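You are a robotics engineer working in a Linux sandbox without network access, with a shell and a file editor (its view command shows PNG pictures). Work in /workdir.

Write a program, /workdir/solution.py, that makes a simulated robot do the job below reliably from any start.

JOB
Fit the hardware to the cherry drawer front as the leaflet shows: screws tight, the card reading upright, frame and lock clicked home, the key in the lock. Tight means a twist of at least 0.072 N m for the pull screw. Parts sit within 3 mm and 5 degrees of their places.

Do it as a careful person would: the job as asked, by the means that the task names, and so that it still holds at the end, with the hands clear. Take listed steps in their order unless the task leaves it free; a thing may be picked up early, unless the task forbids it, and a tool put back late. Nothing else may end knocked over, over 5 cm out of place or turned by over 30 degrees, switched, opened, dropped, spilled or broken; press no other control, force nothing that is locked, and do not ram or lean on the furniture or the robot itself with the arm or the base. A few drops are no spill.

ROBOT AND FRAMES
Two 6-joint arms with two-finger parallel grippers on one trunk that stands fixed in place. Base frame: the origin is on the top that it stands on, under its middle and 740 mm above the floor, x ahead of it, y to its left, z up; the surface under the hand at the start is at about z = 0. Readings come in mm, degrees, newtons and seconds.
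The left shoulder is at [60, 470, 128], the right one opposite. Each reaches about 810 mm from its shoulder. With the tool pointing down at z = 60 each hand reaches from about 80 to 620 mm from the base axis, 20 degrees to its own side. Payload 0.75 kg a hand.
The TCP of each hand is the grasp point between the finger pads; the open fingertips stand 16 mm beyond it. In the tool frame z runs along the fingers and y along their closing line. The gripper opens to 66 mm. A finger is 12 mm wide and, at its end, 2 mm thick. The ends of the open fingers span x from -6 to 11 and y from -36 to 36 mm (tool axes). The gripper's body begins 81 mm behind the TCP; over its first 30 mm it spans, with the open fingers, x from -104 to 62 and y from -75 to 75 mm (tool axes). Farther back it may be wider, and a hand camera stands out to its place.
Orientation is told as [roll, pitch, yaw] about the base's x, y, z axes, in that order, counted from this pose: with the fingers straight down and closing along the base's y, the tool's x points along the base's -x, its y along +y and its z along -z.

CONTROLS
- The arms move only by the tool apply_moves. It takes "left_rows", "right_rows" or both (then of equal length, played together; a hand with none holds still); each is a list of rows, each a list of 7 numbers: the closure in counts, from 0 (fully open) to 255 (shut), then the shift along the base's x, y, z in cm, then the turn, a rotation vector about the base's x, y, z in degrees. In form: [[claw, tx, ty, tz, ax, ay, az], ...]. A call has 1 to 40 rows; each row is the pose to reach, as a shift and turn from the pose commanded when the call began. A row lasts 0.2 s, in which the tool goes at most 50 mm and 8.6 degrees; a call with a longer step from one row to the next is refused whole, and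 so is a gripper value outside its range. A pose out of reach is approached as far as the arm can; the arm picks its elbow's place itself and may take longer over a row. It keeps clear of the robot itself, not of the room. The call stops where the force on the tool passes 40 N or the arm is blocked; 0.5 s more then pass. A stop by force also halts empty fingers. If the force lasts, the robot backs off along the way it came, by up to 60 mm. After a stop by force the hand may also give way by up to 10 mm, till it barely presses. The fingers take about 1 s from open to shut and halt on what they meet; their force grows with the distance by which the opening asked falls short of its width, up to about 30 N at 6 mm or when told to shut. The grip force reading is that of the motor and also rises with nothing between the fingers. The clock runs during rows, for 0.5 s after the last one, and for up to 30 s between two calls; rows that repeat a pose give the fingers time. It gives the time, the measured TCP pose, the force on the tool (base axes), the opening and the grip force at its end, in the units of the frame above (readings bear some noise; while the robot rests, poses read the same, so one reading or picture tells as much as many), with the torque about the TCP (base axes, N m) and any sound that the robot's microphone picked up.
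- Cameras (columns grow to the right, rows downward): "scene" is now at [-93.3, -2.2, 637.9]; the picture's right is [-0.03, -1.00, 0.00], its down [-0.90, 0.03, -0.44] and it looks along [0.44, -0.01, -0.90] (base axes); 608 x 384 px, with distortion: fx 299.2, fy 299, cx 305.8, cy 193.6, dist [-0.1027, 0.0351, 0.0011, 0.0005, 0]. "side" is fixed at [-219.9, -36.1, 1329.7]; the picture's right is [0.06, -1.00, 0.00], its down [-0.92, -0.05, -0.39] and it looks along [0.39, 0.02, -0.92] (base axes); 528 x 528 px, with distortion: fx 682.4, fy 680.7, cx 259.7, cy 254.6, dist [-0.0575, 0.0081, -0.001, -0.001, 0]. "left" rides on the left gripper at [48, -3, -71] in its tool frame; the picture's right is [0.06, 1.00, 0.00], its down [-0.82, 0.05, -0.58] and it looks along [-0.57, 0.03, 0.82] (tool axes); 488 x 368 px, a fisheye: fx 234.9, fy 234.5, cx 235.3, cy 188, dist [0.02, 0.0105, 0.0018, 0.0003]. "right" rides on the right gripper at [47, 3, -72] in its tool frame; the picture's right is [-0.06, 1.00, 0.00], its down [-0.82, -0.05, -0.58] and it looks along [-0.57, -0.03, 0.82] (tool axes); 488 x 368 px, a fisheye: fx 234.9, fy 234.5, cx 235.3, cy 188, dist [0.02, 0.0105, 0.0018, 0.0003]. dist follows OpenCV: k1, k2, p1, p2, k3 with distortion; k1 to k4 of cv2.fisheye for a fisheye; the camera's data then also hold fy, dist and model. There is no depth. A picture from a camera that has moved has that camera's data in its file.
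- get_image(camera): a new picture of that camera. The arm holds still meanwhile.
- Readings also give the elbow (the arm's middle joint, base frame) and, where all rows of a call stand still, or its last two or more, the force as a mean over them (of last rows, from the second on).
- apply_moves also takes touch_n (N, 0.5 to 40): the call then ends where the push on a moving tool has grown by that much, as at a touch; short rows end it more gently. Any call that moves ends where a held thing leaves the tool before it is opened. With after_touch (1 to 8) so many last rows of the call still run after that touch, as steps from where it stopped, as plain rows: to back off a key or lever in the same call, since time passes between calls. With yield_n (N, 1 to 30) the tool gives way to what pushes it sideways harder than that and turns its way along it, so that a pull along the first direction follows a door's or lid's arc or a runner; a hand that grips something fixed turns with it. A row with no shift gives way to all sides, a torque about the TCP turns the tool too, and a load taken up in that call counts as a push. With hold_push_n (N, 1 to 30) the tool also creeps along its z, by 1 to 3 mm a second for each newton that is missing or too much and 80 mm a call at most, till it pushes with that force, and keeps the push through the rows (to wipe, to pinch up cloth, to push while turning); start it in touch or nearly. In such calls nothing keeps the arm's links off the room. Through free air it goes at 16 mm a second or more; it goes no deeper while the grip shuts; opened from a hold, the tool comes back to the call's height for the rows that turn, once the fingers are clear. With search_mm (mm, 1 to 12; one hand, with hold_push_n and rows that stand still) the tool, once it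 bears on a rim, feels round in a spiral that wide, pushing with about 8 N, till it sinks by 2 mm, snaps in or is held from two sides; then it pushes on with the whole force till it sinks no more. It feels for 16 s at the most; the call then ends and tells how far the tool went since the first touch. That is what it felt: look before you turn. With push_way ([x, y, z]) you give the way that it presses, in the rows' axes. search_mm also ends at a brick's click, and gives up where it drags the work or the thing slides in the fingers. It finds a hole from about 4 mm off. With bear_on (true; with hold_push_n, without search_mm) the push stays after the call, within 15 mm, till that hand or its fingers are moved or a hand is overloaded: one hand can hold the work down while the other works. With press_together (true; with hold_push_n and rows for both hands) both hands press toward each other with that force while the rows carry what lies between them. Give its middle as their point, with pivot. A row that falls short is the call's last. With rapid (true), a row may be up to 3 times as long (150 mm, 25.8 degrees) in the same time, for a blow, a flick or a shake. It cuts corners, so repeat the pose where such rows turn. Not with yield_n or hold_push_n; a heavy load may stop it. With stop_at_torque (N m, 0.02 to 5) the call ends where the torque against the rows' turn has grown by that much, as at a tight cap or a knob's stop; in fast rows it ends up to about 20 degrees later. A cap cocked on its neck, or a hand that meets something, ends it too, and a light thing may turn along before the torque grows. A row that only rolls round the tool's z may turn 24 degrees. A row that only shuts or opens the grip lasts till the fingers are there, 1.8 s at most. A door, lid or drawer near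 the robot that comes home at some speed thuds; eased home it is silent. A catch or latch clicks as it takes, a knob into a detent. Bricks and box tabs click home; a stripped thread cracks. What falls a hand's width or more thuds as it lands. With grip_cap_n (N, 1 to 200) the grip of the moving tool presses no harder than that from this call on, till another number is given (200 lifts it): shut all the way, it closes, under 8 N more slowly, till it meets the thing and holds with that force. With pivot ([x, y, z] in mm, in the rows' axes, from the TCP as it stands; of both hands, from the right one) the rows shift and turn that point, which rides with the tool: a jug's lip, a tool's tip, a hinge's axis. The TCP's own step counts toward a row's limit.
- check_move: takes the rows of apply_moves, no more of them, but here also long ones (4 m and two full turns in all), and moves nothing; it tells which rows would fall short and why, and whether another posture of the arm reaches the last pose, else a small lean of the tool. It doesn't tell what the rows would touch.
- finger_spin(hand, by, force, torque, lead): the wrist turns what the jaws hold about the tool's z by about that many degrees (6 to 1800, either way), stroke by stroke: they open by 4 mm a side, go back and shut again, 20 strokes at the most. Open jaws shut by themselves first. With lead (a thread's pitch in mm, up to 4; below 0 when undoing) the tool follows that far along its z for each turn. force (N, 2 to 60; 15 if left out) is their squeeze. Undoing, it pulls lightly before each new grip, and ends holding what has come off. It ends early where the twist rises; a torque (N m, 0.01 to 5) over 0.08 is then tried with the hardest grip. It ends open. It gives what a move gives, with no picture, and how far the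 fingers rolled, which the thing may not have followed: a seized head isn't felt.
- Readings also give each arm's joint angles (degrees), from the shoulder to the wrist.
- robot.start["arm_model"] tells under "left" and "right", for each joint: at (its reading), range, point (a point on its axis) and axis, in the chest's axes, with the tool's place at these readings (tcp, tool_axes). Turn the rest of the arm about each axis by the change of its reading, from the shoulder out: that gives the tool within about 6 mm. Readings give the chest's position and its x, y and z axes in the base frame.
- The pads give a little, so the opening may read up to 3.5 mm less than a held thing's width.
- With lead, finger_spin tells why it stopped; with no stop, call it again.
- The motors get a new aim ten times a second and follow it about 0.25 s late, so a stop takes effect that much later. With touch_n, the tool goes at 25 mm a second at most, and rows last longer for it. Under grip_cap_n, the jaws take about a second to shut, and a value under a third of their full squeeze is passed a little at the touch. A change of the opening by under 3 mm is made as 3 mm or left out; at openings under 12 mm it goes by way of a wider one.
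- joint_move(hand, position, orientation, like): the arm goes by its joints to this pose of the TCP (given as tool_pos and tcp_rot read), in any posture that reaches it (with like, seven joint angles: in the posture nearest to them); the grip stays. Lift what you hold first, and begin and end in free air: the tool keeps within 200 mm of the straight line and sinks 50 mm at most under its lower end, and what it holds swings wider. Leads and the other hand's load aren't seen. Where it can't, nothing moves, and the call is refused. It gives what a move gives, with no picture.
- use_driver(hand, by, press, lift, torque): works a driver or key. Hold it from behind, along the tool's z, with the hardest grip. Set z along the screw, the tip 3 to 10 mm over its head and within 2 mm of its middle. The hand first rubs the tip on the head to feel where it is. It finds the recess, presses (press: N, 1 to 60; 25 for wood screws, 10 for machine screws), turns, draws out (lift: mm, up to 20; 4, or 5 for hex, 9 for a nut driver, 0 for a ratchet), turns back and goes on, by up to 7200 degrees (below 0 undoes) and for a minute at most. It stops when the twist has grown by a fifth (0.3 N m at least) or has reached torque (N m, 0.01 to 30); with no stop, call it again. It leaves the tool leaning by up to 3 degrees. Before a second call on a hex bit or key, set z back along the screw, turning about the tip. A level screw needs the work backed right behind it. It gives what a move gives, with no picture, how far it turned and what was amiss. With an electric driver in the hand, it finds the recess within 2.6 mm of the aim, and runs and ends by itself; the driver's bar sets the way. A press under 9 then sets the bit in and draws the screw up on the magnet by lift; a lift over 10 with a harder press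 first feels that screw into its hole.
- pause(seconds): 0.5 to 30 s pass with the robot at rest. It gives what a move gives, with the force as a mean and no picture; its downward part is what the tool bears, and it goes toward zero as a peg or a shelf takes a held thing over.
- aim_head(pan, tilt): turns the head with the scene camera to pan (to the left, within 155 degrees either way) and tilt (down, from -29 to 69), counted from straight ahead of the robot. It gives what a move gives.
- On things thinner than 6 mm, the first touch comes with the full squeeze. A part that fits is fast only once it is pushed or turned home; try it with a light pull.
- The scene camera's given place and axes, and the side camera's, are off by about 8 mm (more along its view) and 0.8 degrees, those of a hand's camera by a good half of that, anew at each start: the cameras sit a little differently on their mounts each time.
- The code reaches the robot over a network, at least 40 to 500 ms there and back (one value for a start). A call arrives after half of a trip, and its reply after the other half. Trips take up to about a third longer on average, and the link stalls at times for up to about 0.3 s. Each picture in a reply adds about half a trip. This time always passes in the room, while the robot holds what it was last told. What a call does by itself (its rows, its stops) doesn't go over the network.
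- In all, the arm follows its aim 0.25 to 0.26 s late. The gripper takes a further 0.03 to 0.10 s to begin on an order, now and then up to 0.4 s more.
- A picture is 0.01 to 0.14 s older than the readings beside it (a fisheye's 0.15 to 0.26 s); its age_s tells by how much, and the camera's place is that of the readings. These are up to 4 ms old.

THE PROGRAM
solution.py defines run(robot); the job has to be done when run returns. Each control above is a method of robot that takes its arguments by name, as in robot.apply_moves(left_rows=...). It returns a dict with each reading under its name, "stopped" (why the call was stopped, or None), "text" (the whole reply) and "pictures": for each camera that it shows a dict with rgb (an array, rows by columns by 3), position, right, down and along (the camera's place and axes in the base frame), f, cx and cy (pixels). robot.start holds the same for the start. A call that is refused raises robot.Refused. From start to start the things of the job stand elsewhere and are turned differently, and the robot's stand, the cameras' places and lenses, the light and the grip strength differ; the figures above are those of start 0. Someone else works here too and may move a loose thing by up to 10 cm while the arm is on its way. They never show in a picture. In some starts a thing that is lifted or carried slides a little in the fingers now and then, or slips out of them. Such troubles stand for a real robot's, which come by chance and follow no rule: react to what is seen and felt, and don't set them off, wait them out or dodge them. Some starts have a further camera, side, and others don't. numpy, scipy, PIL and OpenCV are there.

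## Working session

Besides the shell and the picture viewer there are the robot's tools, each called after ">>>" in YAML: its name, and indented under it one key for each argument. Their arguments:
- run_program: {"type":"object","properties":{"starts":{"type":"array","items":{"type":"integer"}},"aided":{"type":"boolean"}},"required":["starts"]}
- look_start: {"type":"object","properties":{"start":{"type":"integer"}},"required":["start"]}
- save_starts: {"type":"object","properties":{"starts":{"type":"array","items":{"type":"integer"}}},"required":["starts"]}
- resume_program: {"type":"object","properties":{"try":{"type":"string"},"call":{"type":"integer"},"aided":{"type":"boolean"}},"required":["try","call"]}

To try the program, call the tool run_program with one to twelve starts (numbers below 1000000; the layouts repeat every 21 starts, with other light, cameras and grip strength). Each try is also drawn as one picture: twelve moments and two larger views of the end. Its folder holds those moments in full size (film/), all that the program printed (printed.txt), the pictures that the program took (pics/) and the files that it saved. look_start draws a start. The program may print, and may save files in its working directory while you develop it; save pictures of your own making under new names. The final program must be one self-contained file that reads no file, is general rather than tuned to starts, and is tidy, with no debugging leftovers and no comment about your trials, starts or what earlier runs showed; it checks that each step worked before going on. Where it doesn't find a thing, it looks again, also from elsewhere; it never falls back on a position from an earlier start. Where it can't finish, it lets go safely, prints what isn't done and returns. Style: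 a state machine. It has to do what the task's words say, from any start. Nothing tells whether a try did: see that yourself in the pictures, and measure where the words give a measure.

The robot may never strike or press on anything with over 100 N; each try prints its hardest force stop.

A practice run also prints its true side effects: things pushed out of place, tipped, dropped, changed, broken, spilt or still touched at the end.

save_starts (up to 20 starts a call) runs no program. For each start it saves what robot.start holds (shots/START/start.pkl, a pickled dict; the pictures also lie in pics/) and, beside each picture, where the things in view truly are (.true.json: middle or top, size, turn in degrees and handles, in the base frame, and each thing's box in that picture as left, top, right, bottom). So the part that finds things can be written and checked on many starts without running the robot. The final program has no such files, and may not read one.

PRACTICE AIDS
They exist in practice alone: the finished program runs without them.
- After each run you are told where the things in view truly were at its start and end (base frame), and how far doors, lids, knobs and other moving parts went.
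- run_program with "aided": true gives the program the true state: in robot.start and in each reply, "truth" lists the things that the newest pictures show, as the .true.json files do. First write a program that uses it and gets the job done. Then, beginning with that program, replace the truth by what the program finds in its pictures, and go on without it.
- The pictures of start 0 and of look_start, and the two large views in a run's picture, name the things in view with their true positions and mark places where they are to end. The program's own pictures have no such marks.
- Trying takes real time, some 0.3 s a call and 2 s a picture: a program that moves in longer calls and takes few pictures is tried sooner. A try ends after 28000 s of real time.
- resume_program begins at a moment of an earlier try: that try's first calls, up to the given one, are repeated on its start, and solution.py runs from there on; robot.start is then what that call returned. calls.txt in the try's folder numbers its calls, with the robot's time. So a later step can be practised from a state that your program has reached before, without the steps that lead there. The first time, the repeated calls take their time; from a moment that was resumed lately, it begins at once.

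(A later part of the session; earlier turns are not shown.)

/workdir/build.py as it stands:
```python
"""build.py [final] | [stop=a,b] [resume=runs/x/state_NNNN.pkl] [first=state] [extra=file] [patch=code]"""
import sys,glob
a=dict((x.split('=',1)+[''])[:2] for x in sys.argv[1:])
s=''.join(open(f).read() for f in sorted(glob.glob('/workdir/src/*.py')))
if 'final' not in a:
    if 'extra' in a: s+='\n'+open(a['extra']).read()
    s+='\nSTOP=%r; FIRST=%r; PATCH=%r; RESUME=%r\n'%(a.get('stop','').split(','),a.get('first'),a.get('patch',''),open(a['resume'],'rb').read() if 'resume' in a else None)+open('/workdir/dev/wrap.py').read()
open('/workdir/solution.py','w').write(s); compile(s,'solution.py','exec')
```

```bash
cd /workdir && ls && wc -l src/*.py dev/*.py build.py
```

```text
build.py
dev
pics
runs
shots
solution.py
src
start0
    61 src/10_geom.py
    61 src/20_camera.py
   115 src/25_edges.py
    74 src/30_survey.py
    44 src/40_models.py
   101 src/45_parts.py
   250 src/50_arm.py
    49 src/60_turn.py
   330 src/70_job.py
    32 dev/base0.py
    23 dev/clear.py
    16 dev/eye.py
    27 dev/fr.py
    25 dev/fr2.py
     7 dev/fr3.py
     7 dev/fr4.py
    18 dev/g1.py
    49 dev/g2.py
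    12 dev/g3.py
    38 dev/g4.py
    16 dev/id.py
    25 dev/id10.py
    13 dev/id11.py
    10 dev/id12.py
     8 dev/id13.py
    36 dev/id14.py
    18 dev/id2.py
    23 dev/id3.py
    12 dev/id4.py
    21 dev/id5.py
    14 dev/id6.py
    21 dev/id7.py
    15 dev/id8.py
     9 dev/id9.py
    16 dev/kin.py
    35 dev/lay.py
    22 dev/lg.py
    47 dev/lib.py
    20 dev/mock.py
    11 dev/mont.py
    11 dev/nj.py
    16 dev/plot.py
     9 dev/show.py
   135 dev/vis0.py
    60 dev/wrap.py
     8 build.py
  1970 total
```

```bash
cd /workdir && cat src/10_geom.py src/20_camera.py src/25_edges.py
```

```text
import math

import cv2
import numpy as np
from numpy.linalg import inv, norm

DOWN = np.diag([-1., 1., -1.])      # tool axes with the fingers straight down


# ---------------------------------------------------------------- geometry

def rotation(vec):
    """Rotation matrix of a rotation vector in degrees."""
    return cv2.Rodrigues(np.radians(np.asarray(vec, float)))[0]


def rotvec(R):
    """Rotation vector, in degrees, of a rotation matrix."""
    axis = np.array([R[2, 1] - R[1, 2], R[0, 2] - R[2, 0], R[1, 0] - R[0, 1]]) / 2
    angle = math.atan2(norm(axis), (np.trace(R) - 1) / 2)
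    return np.degrees(axis * angle / max(norm(axis), 1e-12))


def pose(R=np.eye(3), t=(0, 0, 0)):
    T = np.eye(4)
    T[:3, :3], T[:3, 3] = R, t
    return T


def shift(x=0., y=0., z=0.):
    return pose(t=(x, y, z))


def planar(x, y, yaw=0., z=0.):
    return pose(rotation((0, 0, yaw)), (x, y, z))


def hand_down(x, y, z, yaw):
    return pose(rotation((0, 0, yaw)) @ DOWN, (x, y, z))


def apply(T, points):
    return np.asarray(points, float) @ T[:3, :3].T + T[:3, 3]


def nudged(T, x):
    """T moved in its own axes by a shift x[:3] and a rotation vector x[3:]."""
    return T @ pose(rotation(x[3:6]), x[:3])


def heading(T):
    """Yaw of a thing lying flat, or of a hand pointing down."""
    return math.degrees(math.atan2(-T[0, 1], T[1, 1]))


def wrap(angle, period=360.):
    return (angle + period / 2) % period - period / 2


def blend(A, B, f):
    return pose(rotation(f * rotvec(B[:3, :3] @ A[:3, :3].T)) @ A[:3, :3], A[:3, 3] + f * (B[:3, 3] - A[:3, 3]))


# ---------------------------------------------------------------- pictures and edge fitting

class View:
    """One picture with its lens and its pose T in the base frame."""

    def __init__(self, picture):
        self.image = np.asarray(picture['rgb'], np.float32)
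        u, _, vt = np.linalg.svd(np.array([picture['right'], picture['down'], picture['along']]).T)
        self.T = pose(u @ vt, picture['position'])
        self.focal = np.array([picture['f'], picture.get('fy', picture['f'])])
        self.centre = np.array([picture['cx'], picture['cy']])
        self.dist = np.array(picture.get('dist', np.zeros(5)))
        self.fisheye = picture.get('model') == 'fisheye'
        self.hidden = np.zeros(self.image.shape[:2], np.uint8)
        if self.fisheye:
            self.hidden[:] = 1
            cv2.circle(self.hidden, tuple(int(c) for c in self.centre), int(1.12 * self.focal[0]), 0, -1)
        self.hidden[:3] = self.hidden[-3:] = self.hidden[:, :3] = self.hidden[:, -3:] = 1

    def pixels(self, T, points):
        """Pixels of points that are given in the frame T."""
        P, k = apply(inv(self.T) @ T, points), self.dist
        if self.fisheye:
            r = np.hypot(P[..., 0], P[..., 1]) + 1e-9
            angle = np.minimum(np.arctan2(r, P[..., 2]), 1.7)
            a2 = angle * angle
            gain = angle * (1 + a2 * (k[0] + a2 * (k[1] + a2 * (k[2] + a2 * k[3])))) / r
            return P[..., :2] * gain[..., None] * self.focal + self.centre
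        x, y = np.moveaxis(P[..., :2] / np.maximum(P[..., 2:], 1), -1, 0)
        r2 = x * x + y * y
        gain = 1 + r2 * (k[0] + r2 * (k[1] + r2 * k[4]))
        bent = [x * gain + 2 * k[2] * x * y + k[3] * (r2 + 2 * x * x),
                y * gain + 2 * k[3] * x * y + k[2] * (r2 + 2 * y * y)]
        return np.stack(bent, -1) * self.focal + self.centre

    def sample(self, uv, image=None, mode=cv2.INTER_CUBIC):
        """Values of the picture, or of an image of its size, at a table of pixels."""
        uv = np.clip(uv, -9, 9999).astype(np.float32)
        return cv2.remap(self.image if image is None else image, uv[..., 0], uv[..., 1], mode)

    def sees(self, uv):
        height, width = self.hidden.shape
        index = np.clip(np.round(uv), 0, (width - 1, height - 1)).astype(int)
        return self.hidden[index[..., 1], index[..., 0]] == 0

    def hide(self, T, corners, margin=3):
        """Leave out of all fits what a convex body with these corners covers."""
        corners = np.asarray(corners, float)
        f = np.linspace(0, 1, 9)[:, None, None, None]
        uv = self.pixels(T, (corners[:, None] * f + corners[None] * (1 - f)).reshape(-1, 3))
        hull = cv2.convexHull(np.round(uv).astype(np.int32))
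        cv2.fillPoly(self.hidden, [hull], 1)
        cv2.polylines(self.hidden, [hull], True, 1, 2 * margin)

    def top_view(self, T, xs, ys, z):
        """The picture laid onto a level grid of the frame T (rows: xs), and where it is seen."""
        X, Y = np.meshgrid(xs, ys, indexing='ij')
        uv = self.pixels(T, np.stack([X, Y, np.full(X.shape, float(z))], -1))
        return self.sample(uv, mode=cv2.INTER_LINEAR), self.sees(uv)


# An edge model is a table of points on outlines that run anticlockwise as seen from above:
# point (3), tangent (3), colour weights of inside less outside (3, all 0 for any step), and the side
# from which the edge is clean (INSIDE: the camera stands over its inner side).
ANY, DARK, BRIGHT, WARM = (0, 0, 0), (-.33, -.33, -.33), (.33, .33, .33), (.5, 0, -.5)
BOTH, INSIDE, OUTSIDE = 0, 1, -1


def edges(points, tangents, colour, side):
    return np.c_[points, tangents, np.tile([*colour, side], (len(points), 1))]


def line(a, b, count, colour, side=BOTH):
    a, b = np.array(a, float), np.array(b, float)
    f = (np.arange(count)[:, None] + .5) / count
    return edges(a + (b - a) * (.03 + .94 * f), np.tile((b - a) / norm(b - a), (count, 1)), colour, side)


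def rectangle(x, y, z, w, h, counts, colour, side=BOTH):
    corners = [(x + a * w / 2, y + b * h / 2, z) for a, b in ((-1, -1), (1, -1), (1, 1), (-1, 1))]
    return np.vstack([line(corners[i], corners[(i + 1) % 4], counts[i % 2], colour, side) for i in range(4)])


def circle(x, y, z, r, count, colour, side=BOTH, span=(0, 360)):
    a = np.radians(span[0] + (span[1] - span[0]) * (np.arange(count) + .5) / count)
    return edges(np.c_[x + r * np.cos(a), y + r * np.sin(a), np.full(count, z)],
                 np.c_[-np.sin(a), np.cos(a), np.zeros(count)], colour, side)


def moved(T, model):
    return np.c_[apply(T, model[:, :3]), model[:, 3:6] @ T[:3, :3].T, model[:, 6:]]


def box(xs, ys, zs):
    return np.array([(x, y, z) for x in xs for y in ys for z in zs], float)


def project(view, T, model):
    """The part of a model that is clean from this view, its pixels and their outward normals."""
    toward = (inv(T) @ view.T)[:2, 3] - model[:, :2]
    inward = toward[:, 1] * model[:, 3] - toward[:, 0] * model[:, 4]
    model = model[inward * model[:, 9] >= 0]
    uv = view.pixels(T, model[:, :3])
    along = view.pixels(T, model[:, :3] + .1 * model[:, 3:6]) - uv
    along /= norm(along, axis=1)[:, None] + 1e-9
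    return model, uv, np.c_[-along[:, 1], along[:, 0]]


def contrast(steps, model):
    """Strength of colour steps (..., point, 3) as each point's weights count it."""
    weights = model[:, 6:9]
    return np.where(weights.any(1), (steps * weights).sum(-1), norm(steps, axis=-1) / 1.7)


def find_edges(view, T, model, reach):
    """Look across each model edge for the picture's edge: points, pixels found, normals, found or not."""
    model, uv, normals = project(view, T, model)
    seen = view.sees(uv)
    model, uv, normals = model[seen], uv[seen], normals[seen]
    if not len(model):
        return model[:, :3], uv, normals, np.zeros(0, bool)
    offsets = np.arange(-reach - 1.5, reach + 1.51, .5)
    across = uv + normals * offsets[:, None, None]
    profile = sum(view.sample(across + k * normals[:, ::-1] * (1, -1)) for k in (-1, 0, 1)) / 3
    strength = contrast(profile[:-2] - profile[2:], model)
    middle = strength[1:-1]
    peaks = np.where((middle >= strength[:-2]) & (middle > strength[2:]), middle, 0)
    peaks = peaks * np.exp(-.5 * (offsets[2:-2, None] / reach) ** 2)
    i, k = peaks.argmax(0), np.arange(len(model))
    a, b, c = strength[i, k], strength[i + 1, k], strength[i + 2, k]
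    found = uv + normals * (offsets[i + 2] + .25 * (a - c) / np.minimum(a - 2 * b + c, -1e-6))[:, None]
    return model[:, :3], found, normals, (peaks.max(0) > 4) & view.sees(found)


def fit(pairs, T, spread, reaches=(5, 3, 2, 1.5)):
    """Fit the pose T to (view, model) pairs; spread is how far it may be off in x, y, z and their turns.
    Returns the pose and the share of the model's visible points that lie on the picture's edges."""
    x, prior = np.zeros(6), np.diag(1 / np.square(np.array(spread, float)))
    for reach in reaches:
        found = [(view, *find_edges(view, nudged(T, x), model, reach)) for view, model in pairs]
        good = np.concatenate([f[4] for f in found])
        if good.sum() < 6:
            return T, 0.

        def misses(x):
            return np.concatenate([((v.pixels(nudged(T, x), P) - uv) * n).sum(1) for v, P, uv, n, _ in found])[good]

        for _ in range(4):
            miss = misses(x)
            J = np.stack([(misses(x + step) - miss) / .02 for step in np.eye(6) * .02], 1)
            weights = 1 / (1 + (miss / max(reach / 4, .4)) ** 2) / max(reach / 3, .6) ** 2
            x = x - np.linalg.solve(J.T * weights @ J + prior, J.T * weights @ miss + prior @ x)
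    return nudged(T, x), float((abs(misses(x)) < .9).sum() / len(good))


def spaced(limit, step):
    count = int(round(limit / step))
    return np.arange(-count, count + 1) * float(step)


def search(pairs, T, xs, ys, zs=(0,), yaws=(0,), blur=2.5):
    """Try all these shifts and turns of T, and return the one whose edges match best."""
    shifts, best = box(xs, ys, zs), (-np.inf, T)
    smooth = [cv2.GaussianBlur(view.image, (0, 0), blur) for view, _ in pairs]
    for yaw in yaws:
        turned, score = T @ planar(0, 0, yaw), 0
        for (view, model), image in zip(pairs, smooth):
            model, _, normals = project(view, turned, model)
            uv = view.pixels(turned, model[:, :3] + shifts[:, None])
            inner, outer = (view.sample(uv + s * blur * normals, image, cv2.INTER_LINEAR) for s in (-1, 1))
            score = score + (np.tanh(contrast(inner - outer, model) / 25) * view.sees(uv)).sum(1)
        if score.max() > best[0]:
            best = (score.max(), turned @ shift(*shifts[score.argmax()]))
    return best[1]
```

```bash
cd /workdir && cat src/30_survey.py src/40_models.py src/45_parts.py
```

```text
# ---------------------------------------------------------------- finding things by colour

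# Colours as log(R/B), log(R/G) and log brightness, each less that of the mat.
COLOURS = {'mat': (0, 0, 0), 'cherry': (1.11, .61, .1), 'walnut': (.73, .36, -.23), 'white': (.5, .25, .8),
           'tan': (1.07, .44, .2), 'brass': (1.6, .45, .3), 'red': (1.65, 1.2, 0), 'black': (.47, .24, -1.1)}


def frame_of(colour, z, w, h, band, x=0):
    """Four patches that surround a w by h rectangle."""
    return [(colour, .25, z, x, s * (h + band) / 2, w, band) for s in (-1, 1)] + \
           [(colour, .25, z, x + s * (w + band) / 2, 0, band, h) for s in (-1, 1)]


# How each thing looks from above: patches of (colour, weight, height, x, y, width, depth).
LOOKS = {
    'front': [('cherry', 1, 19, 0, 0, 340, 144), ('cherry', -.08, 19, 115, 32, 18, 18)]
    + [(c, -w, *r) for c, w, *r in frame_of('cherry', 19, 340, 144, 12)],
    'board': [('walnut', 1, 16, 0, 0, 190, 240), ('white', .15, 27, 0, -26, 150, 28)]
    + [(c, -w, *r) for c, w, *r in frame_of('walnut', 16, 190, 240, 12)],
    'screws': [('tan', 1, 30, 0, 0, 50, 80), ('white', -1, 30, 0, 0, 50, 80)]
    + [(c, -w, *r) for c, w, *r in frame_of('tan', 30, 62, 92, 12)],
    'card': [('white', .6, 32, 0, -5, 76, 28), ('red', .6, 32, 0, 14, 76, 10)]
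    + [(c, -w, *r) for c, w, *r in frame_of('white', 32, 80, 42, 12)],
    'driver': [('red', .3, 220, 0, 0, 36, 36), ('red', .3, 110, 0, 0, 30, 30), ('brass', .2, 180, 84, 0, 20, 20),
               ('brass', .2, 120, 84, 0, 16, 16), ('tan', .5, 70, 42, 0, 190, 70)]
    + [(c, -w / 2, *r) for c, w, *r in frame_of('red', 226, 46, 46, 12) + frame_of('tan', 70, 190, 70, 12, 42)],
}


def tint(rgb):
    logs = np.log(np.maximum(rgb, 0) + 8)
    return np.stack([logs[..., 0] - logs[..., 2], logs[..., 0] - logs[..., 1], logs.mean(-1)], -1)


def mat_tint(view):
    """The colour of the mat in this picture: the bluest part of the working area."""
    rgb, seen = view.top_view(np.eye(4), np.arange(80, 480, 4.), np.arange(-560, 560, 4.), 0)
    tints = tint(rgb)[seen]
    return np.median(tints[tints[:, 0] < np.percentile(tints[:, 0], 35)], 0)


def colour_maps(view, mat):
    """For each known colour, how surely each pixel has it."""
    metric = np.array([[1 / .2, -.5 / .05, 0], [0, 1 / .05, 0], [0, 0, 1 / .35]])
    tints = (tint(view.image) - mat) @ metric
    far = np.stack([((tints - np.array(c) @ metric) ** 2).sum(-1) for c in COLOURS.values()])
    near = np.exp(-.5 * (far - far.min(0))).astype(np.float32)
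    return dict(zip(COLOURS, near / near.sum(0)))


def spot(view, maps, patches, area=(70, 580, -520, 520), cell=4., yaws=range(-180, 180, 5)):
    """The place and turn at which these patches best match the picture, and how well."""
    xs, ys = np.arange(area[0], area[1], cell), np.arange(area[2], area[3], cell)
    X, Y = np.meshgrid(xs, ys, indexing='ij')
    layers = {}
    for colour, _, z, *_ in patches:
        uv = view.pixels(np.eye(4), np.stack([X, Y, np.full(X.shape, float(z))], -1))
        layers[colour, z] = view.sample(uv, maps[colour], cv2.INTER_LINEAR) * view.sees(uv)
    half = int(max(math.hypot(abs(x) + w / 2, abs(y) + h / 2) for *_, x, y, w, h in patches) / cell) + 1
    grid = np.stack(np.meshgrid(*[np.arange(-half, half + 1) * cell] * 2, indexing='ij'), -1)
    best = (-np.inf, None)
    for yaw in yaws:
        local = grid @ rotation((0, 0, yaw))[:2, :2]
        kernels = dict.fromkeys(layers, 0)
        for colour, weight, z, x, y, w, h in patches:
            inside = np.clip((np.array([w, h]) / 2 - abs(local - (x, y))) / cell + .5, 0, 1).prod(-1)
            kernels[colour, z] = kernels[colour, z] + weight * inside / inside.sum()
        score = sum(cv2.filter2D(layers[k], -1, kernels[k], borderType=cv2.BORDER_CONSTANT) for k in layers)
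        i, j = np.unravel_index(score.argmax(), score.shape)
        if score[i, j] > best[0]:
            best = (float(score[i, j]), planar(xs[i], ys[j], yaw))
    return best


# ---------------------------------------------------------------- shapes (mm)

TIP = 16            # the fingertips stand this far beyond the TCP
TOP = 19            # face of the drawer front; its frame has x toward the lock and y toward its top edge
PULL_ROW, CARD_ROW, LOCK_X, SCREW_X = -34, 32, 115, 60


def finger_edges(width):
    parts = []
    for s in (-1, 1):
        y = s * (width / 2 - .06)
        near, far, outer = np.array([4.83, y, TIP]), np.array([-4.83, y, TIP]), np.array([4.83, y + s * 1.92, TIP])
        for a, b, count in ((near, far, 8), (far, far + 40 * np.array([-.369, s * .103, -1]), 20),
                            (outer + 25 * np.array([.199, s * .431, -1]), outer, 14)):
            parts.append(line(*(a, b)[::s], count, DARK))
    return np.vstack(parts)


def finger_bodies(width):
    """Corners of convex bodies that hold the fingers, in tool axes."""
    slices = ((TIP, -5, 5, 0, 2), (-14, -16, 11, 3, 15), (-45, -28, 20, 5, 38), (-75, -34, 26, 5, 55))
    rings = [[box((x0, x1), (s * (width / 2 + y0), s * (width / 2 + y1)), (z,)) for z, x0, x1, y0, y1 in slices]
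             for s in (-1, 1)]
    return [np.vstack(r[i:i + 2]) for r in rings for i in range(3)]


def front_edges(fitted=()):
    """The drawer front's outline, those of its holes and recesses that are still open, and of what is fitted."""
    parts = [rectangle(0, 0, TOP, 340.3, 144.2, (56, 20), WARM)]
    if 'plate' not in fitted:
        parts += [rectangle(0, PULL_ROW, TOP, 151.9, 30.2, (16, 6), DARK, INSIDE)]
        parts += [circle(s * SCREW_X, PULL_ROW, TOP - 1.4, 5.2, 14, DARK) for s in (-1, 1)]
    if 'card' not in fitted:
        parts += [rectangle(0, CARD_ROW, TOP - .4, 78.1, 40, (12, 8), DARK, INSIDE)]
    if 'frame' not in fitted:
        parts += [circle(s * 47, CARD_ROW, TOP, 2.5, 10, DARK) for s in (-1, 1)]
    if 'ring' not in fitted:
        parts += [circle(LOCK_X, CARD_ROW, TOP, 15.9, 20, DARK, INSIDE)]
        parts += [circle(LOCK_X, CARD_ROW, TOP - 1.4, 9.6, 7, DARK, BOTH, (a - 50, a + 50)) for a in (0, 180)]
        parts += [line((LOCK_X + s * 4, CARD_ROW + s * 8.1, TOP - 1.4), (LOCK_X - s * 4, CARD_ROW + s * 8.1, TOP - 1.4),
                       4, DARK) for s in (-1, 1)]
    return np.vstack(parts)


def grasp(x, z, yaw=0, lean=0):
    """A hand pose with the fingertips at (x, 0, z), leaning toward its camera's side."""
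    return planar(x, 0, yaw, z) @ pose(rotation((0, -lean, 0)) @ DOWN) @ shift(z=-TIP)


class Part:
    """A piece of hardware. Its frame lies in the middle of the face that it rests on when fitted."""

    def __init__(self, stand, rest, home, entry, width, grasps, body, outline, turn):
        self.stand, self.rest, self.home = stand, rest, home    # its pose on its stand, and on the front
        self.entry = entry                                      # how far it goes into the front
        self.width = width                                      # between the fingers
        self.grasps = grasps                                    # hand poses, each with what it costs
        self.body, self.edges = box(*body), np.vstack(outline)
        self.turn = turn                                        # how far it may be turned as it enters


BRASS, NOT_BRASS = (.5, .4, -.4), (-.5, -.4, .4)
RED, PALE, STEEL = (.5, -.5, -.3), (-.2, .5, .5), (-.5, 0, .5)
FOOT = TOP + 7          # top of the pull's feet


def screw(side):
    return Part('screws', shift(0, 20 * side, 21), planar(SCREW_X * side, PULL_ROW, 90 + 90 * side, FOOT - 10), 10, 8.8,
                [(grasp(0, 16, 0, lean), lean / 2) for lean in (10, 20, 30)], ((-4, 4), (-4, 4), (0, 22)),
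                [circle(0, 0, 21.2, 4.4, 14, ANY, BOTH, (-100, 100)), circle(0, 0, 18, 4.4, 10, ANY, BOTH, (110, 250)),
                 circle(0, 0, 22, 2.9, 14, ANY)], 180)


PARTS = {
    'plate': Part('board', shift(0, -26, 24), shift(0, PULL_ROW, TOP - 1.4), 1.4, 28, [(grasp(-16, 0), 0)],
                  ((-75, 75), (-14, 14), (0, 3)),
                  [rectangle(0, 0, 3, 149.7, 27.8, (30, 8), ANY, INSIDE)]
                  + [circle(s * SCREW_X, 0, 3, 5.5, 14, ANY) for s in (-1, 1)], .4),
    'pull': Part('board', shift(0, 90, 16), shift(0, PULL_ROW, TOP + 1.6), 6, 11, [(grasp(-8, 22), 0)],
                 ((-70, 70), (-9, 9), (-6, 36)),
                 [circle(-SCREW_X, 0, 4, 3, 12, ANY)]
                 + [line((s * 69.5, -s * 8.5, 4), (s * 69.5, s * 8.5, 4), 8, ANY, INSIDE) for s in (-1, 1)]
                 + [line(*((-69.5, s * 8.5, 4), (-42, s * 8.5, 4))[::-s], 10, ANY, INSIDE) for s in (-1, 1)]
                 + [line(*((60, s * 8.5, 4), (69.5, s * 8.5, 4))[::-s], 4, ANY, INSIDE) for s in (-1, 1)]
                 + [line((s * 32, s * 5.5, 30.5), (-s * 32, s * 5.5, 30.5), 14, ANY) for s in (-1, 1)], .4),
    'near screw': screw(-1),
    'far screw': screw(1),
    'card': Part('card', shift(z=30), shift(0, CARD_ROW, TOP - 2.5), 2.5, 38,
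                 [(grasp(x, -.6, yaw, lean), abs(lean) + abs(x) / 3)
                  for x in (-15, 0, 15) for yaw in (0, 180) for lean in (-15, -8, 0, 8, 15)],
                 ((-38, 38), (-19, 19), (0, 2)),
                 [line((-38, -19, 2), (38, -19, 2), 20, BRIGHT, INSIDE), line((38, 8.4, 2), (-38, 8.4, 2), 20, PALE),
                  line((38, -19, 2), (38, 8, 2), 10, BRIGHT, INSIDE), line((-38, 8, 2), (-38, -19, 2), 10, BRIGHT, INSIDE)], .3),
    'frame': Part('board', shift(0, 35, 16), shift(0, CARD_ROW, TOP), 7, 48, [(grasp(0, 1.2), 0)],
                  ((-52, 52), (-24, 24), (-7, 6)),
                  [rectangle(0, 0, 6, 102.7, 47.4, (22, 12), ANY, INSIDE),
                   rectangle(0, 0, 6, 72, 32.4, (14, 8), ANY, OUTSIDE)], .4),
    'ring': Part('board', shift(0, -85, 24), shift(LOCK_X, CARD_ROW, TOP - 1.4), 1.4, 30, [(grasp(0, 1.2), 0)],
                 ((-15, 15), (-15, 15), (0, 4)),
                 [circle(0, 0, 4, 15.05, 36, BRASS), circle(0, 0, 4, 9.8, 24, NOT_BRASS)], 180),
    'lock': Part('board', shift(-60, -85, 22), shift(LOCK_X, CARD_ROW, TOP + 2.6), 18, 24, [(grasp(0, -2), 0)],
                 ((-12, 12), (-12, 12), (-18, 6)),
                 [circle(0, 0, 4.6, 12, 20, ANY, INSIDE), rectangle(0, 0, 6, 7.5, 2.5, (6, 3), DARK)], 1.5),
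    'key': Part('board', shift(60, -85, 3), shift(LOCK_X, CARD_ROW, TOP + 8.5 - 18), 18, 6, [(grasp(0, 25, 0, 20), 0)],
                ((-11, 11), (-3, 3), (22, 44)),
                [line((-3.5, -1, 0), (-3.5, -1, 12), 8, BRASS), line((-3.5, 1, 12), (-3.5, 1, 0), 8, BRASS),
                 line((-3.5, .5, 0), (-3.5, -.5, 0), 4, BRASS)], 1.5),
}

SEATS = {'pull': np.vstack([moved(planar(0, 0, yaw), PARTS['pull'].edges[:12]) for yaw in (0, 180)]
                           + [rectangle(s * 55.7, 0, 4, 27.6, 17, (10, 8), BRASS, INSIDE) for s in (-1, 1)]),
         'ring': PARTS['ring'].edges, 'lock': PARTS['lock'].edges}
CARD_GRIP = 6
UPRIGHTS = np.array([(0, 0, z, 26) for z in range(100, 225, 20)] + [(84, 0, z, 16) for z in range(110, 195, 20)])
DRIVER_REST, DRIVER_TOP = shift(z=6), 220       # the driver's frame lies in its tip
DRIVER_GRASP = pose(rotation((0, 0, 90)) @ DOWN, (0, 0, 164))


def quartered(*parts):
    return np.vstack([moved(planar(0, 0, yaw), part) for yaw in (0, 90, 180, 270) for part in parts])


def block_edges(colour, x, w, h, z, counts):
    """A plain block's outline: its top's far edges and its foot's near ones."""
    return np.vstack([rectangle(x, 0, z, w, h, counts, colour, INSIDE), rectangle(x, 0, 0, w, h, counts, colour, OUTSIDE)])


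STANDS = {'board': rectangle(0, 0, 16, 190, 240, (26, 32), (.4, 0, -.6), INSIDE),
          'screws': block_edges(WARM, 0, 50, 80, 30, (14, 18)),
          'card': block_edges(WARM, 0, 80, 60, 22, (14, 12)),
          'driver': block_edges(WARM, 42, 190, 70, 70, (30, 12))}
DRIVER_CAP = quartered(line((1.25, -1.25, 220), (5.25, -1.25, 220), 3, PALE), line((5.25, -1.25, 220), (5.25, 1.25, 220), 2, PALE),
                       line((5.25, 1.25, 220), (1.25, 1.25, 220), 3, PALE),
                       line((20.75, -16, 216.6), (20.75, 16, 216.6), 10, RED, INSIDE))
DRIVER_FACE = np.vstack([line(*((s * 20, -19.6, z), (s * 20, -19.6, z + 58))[::s], 14, RED) for s in (-1, 1) for z in (94, 152)]
                        + [line((x, -18.4, 88), (x + 7, -18.4, 88), 5, RED) for x in (-12, 5)])
DRIVER_BODY = box((-21, 21), (-21, 21), (86, 220))


def stand_edges(stand, gone=()):
    """A stand's outline and those of the parts that are still on it."""
    return np.vstack([STANDS[stand]] + [moved(part.rest, part.edges) for name, part in PARTS.items()
                                        if part.stand == stand and name not in (*gone, 'key')])
```

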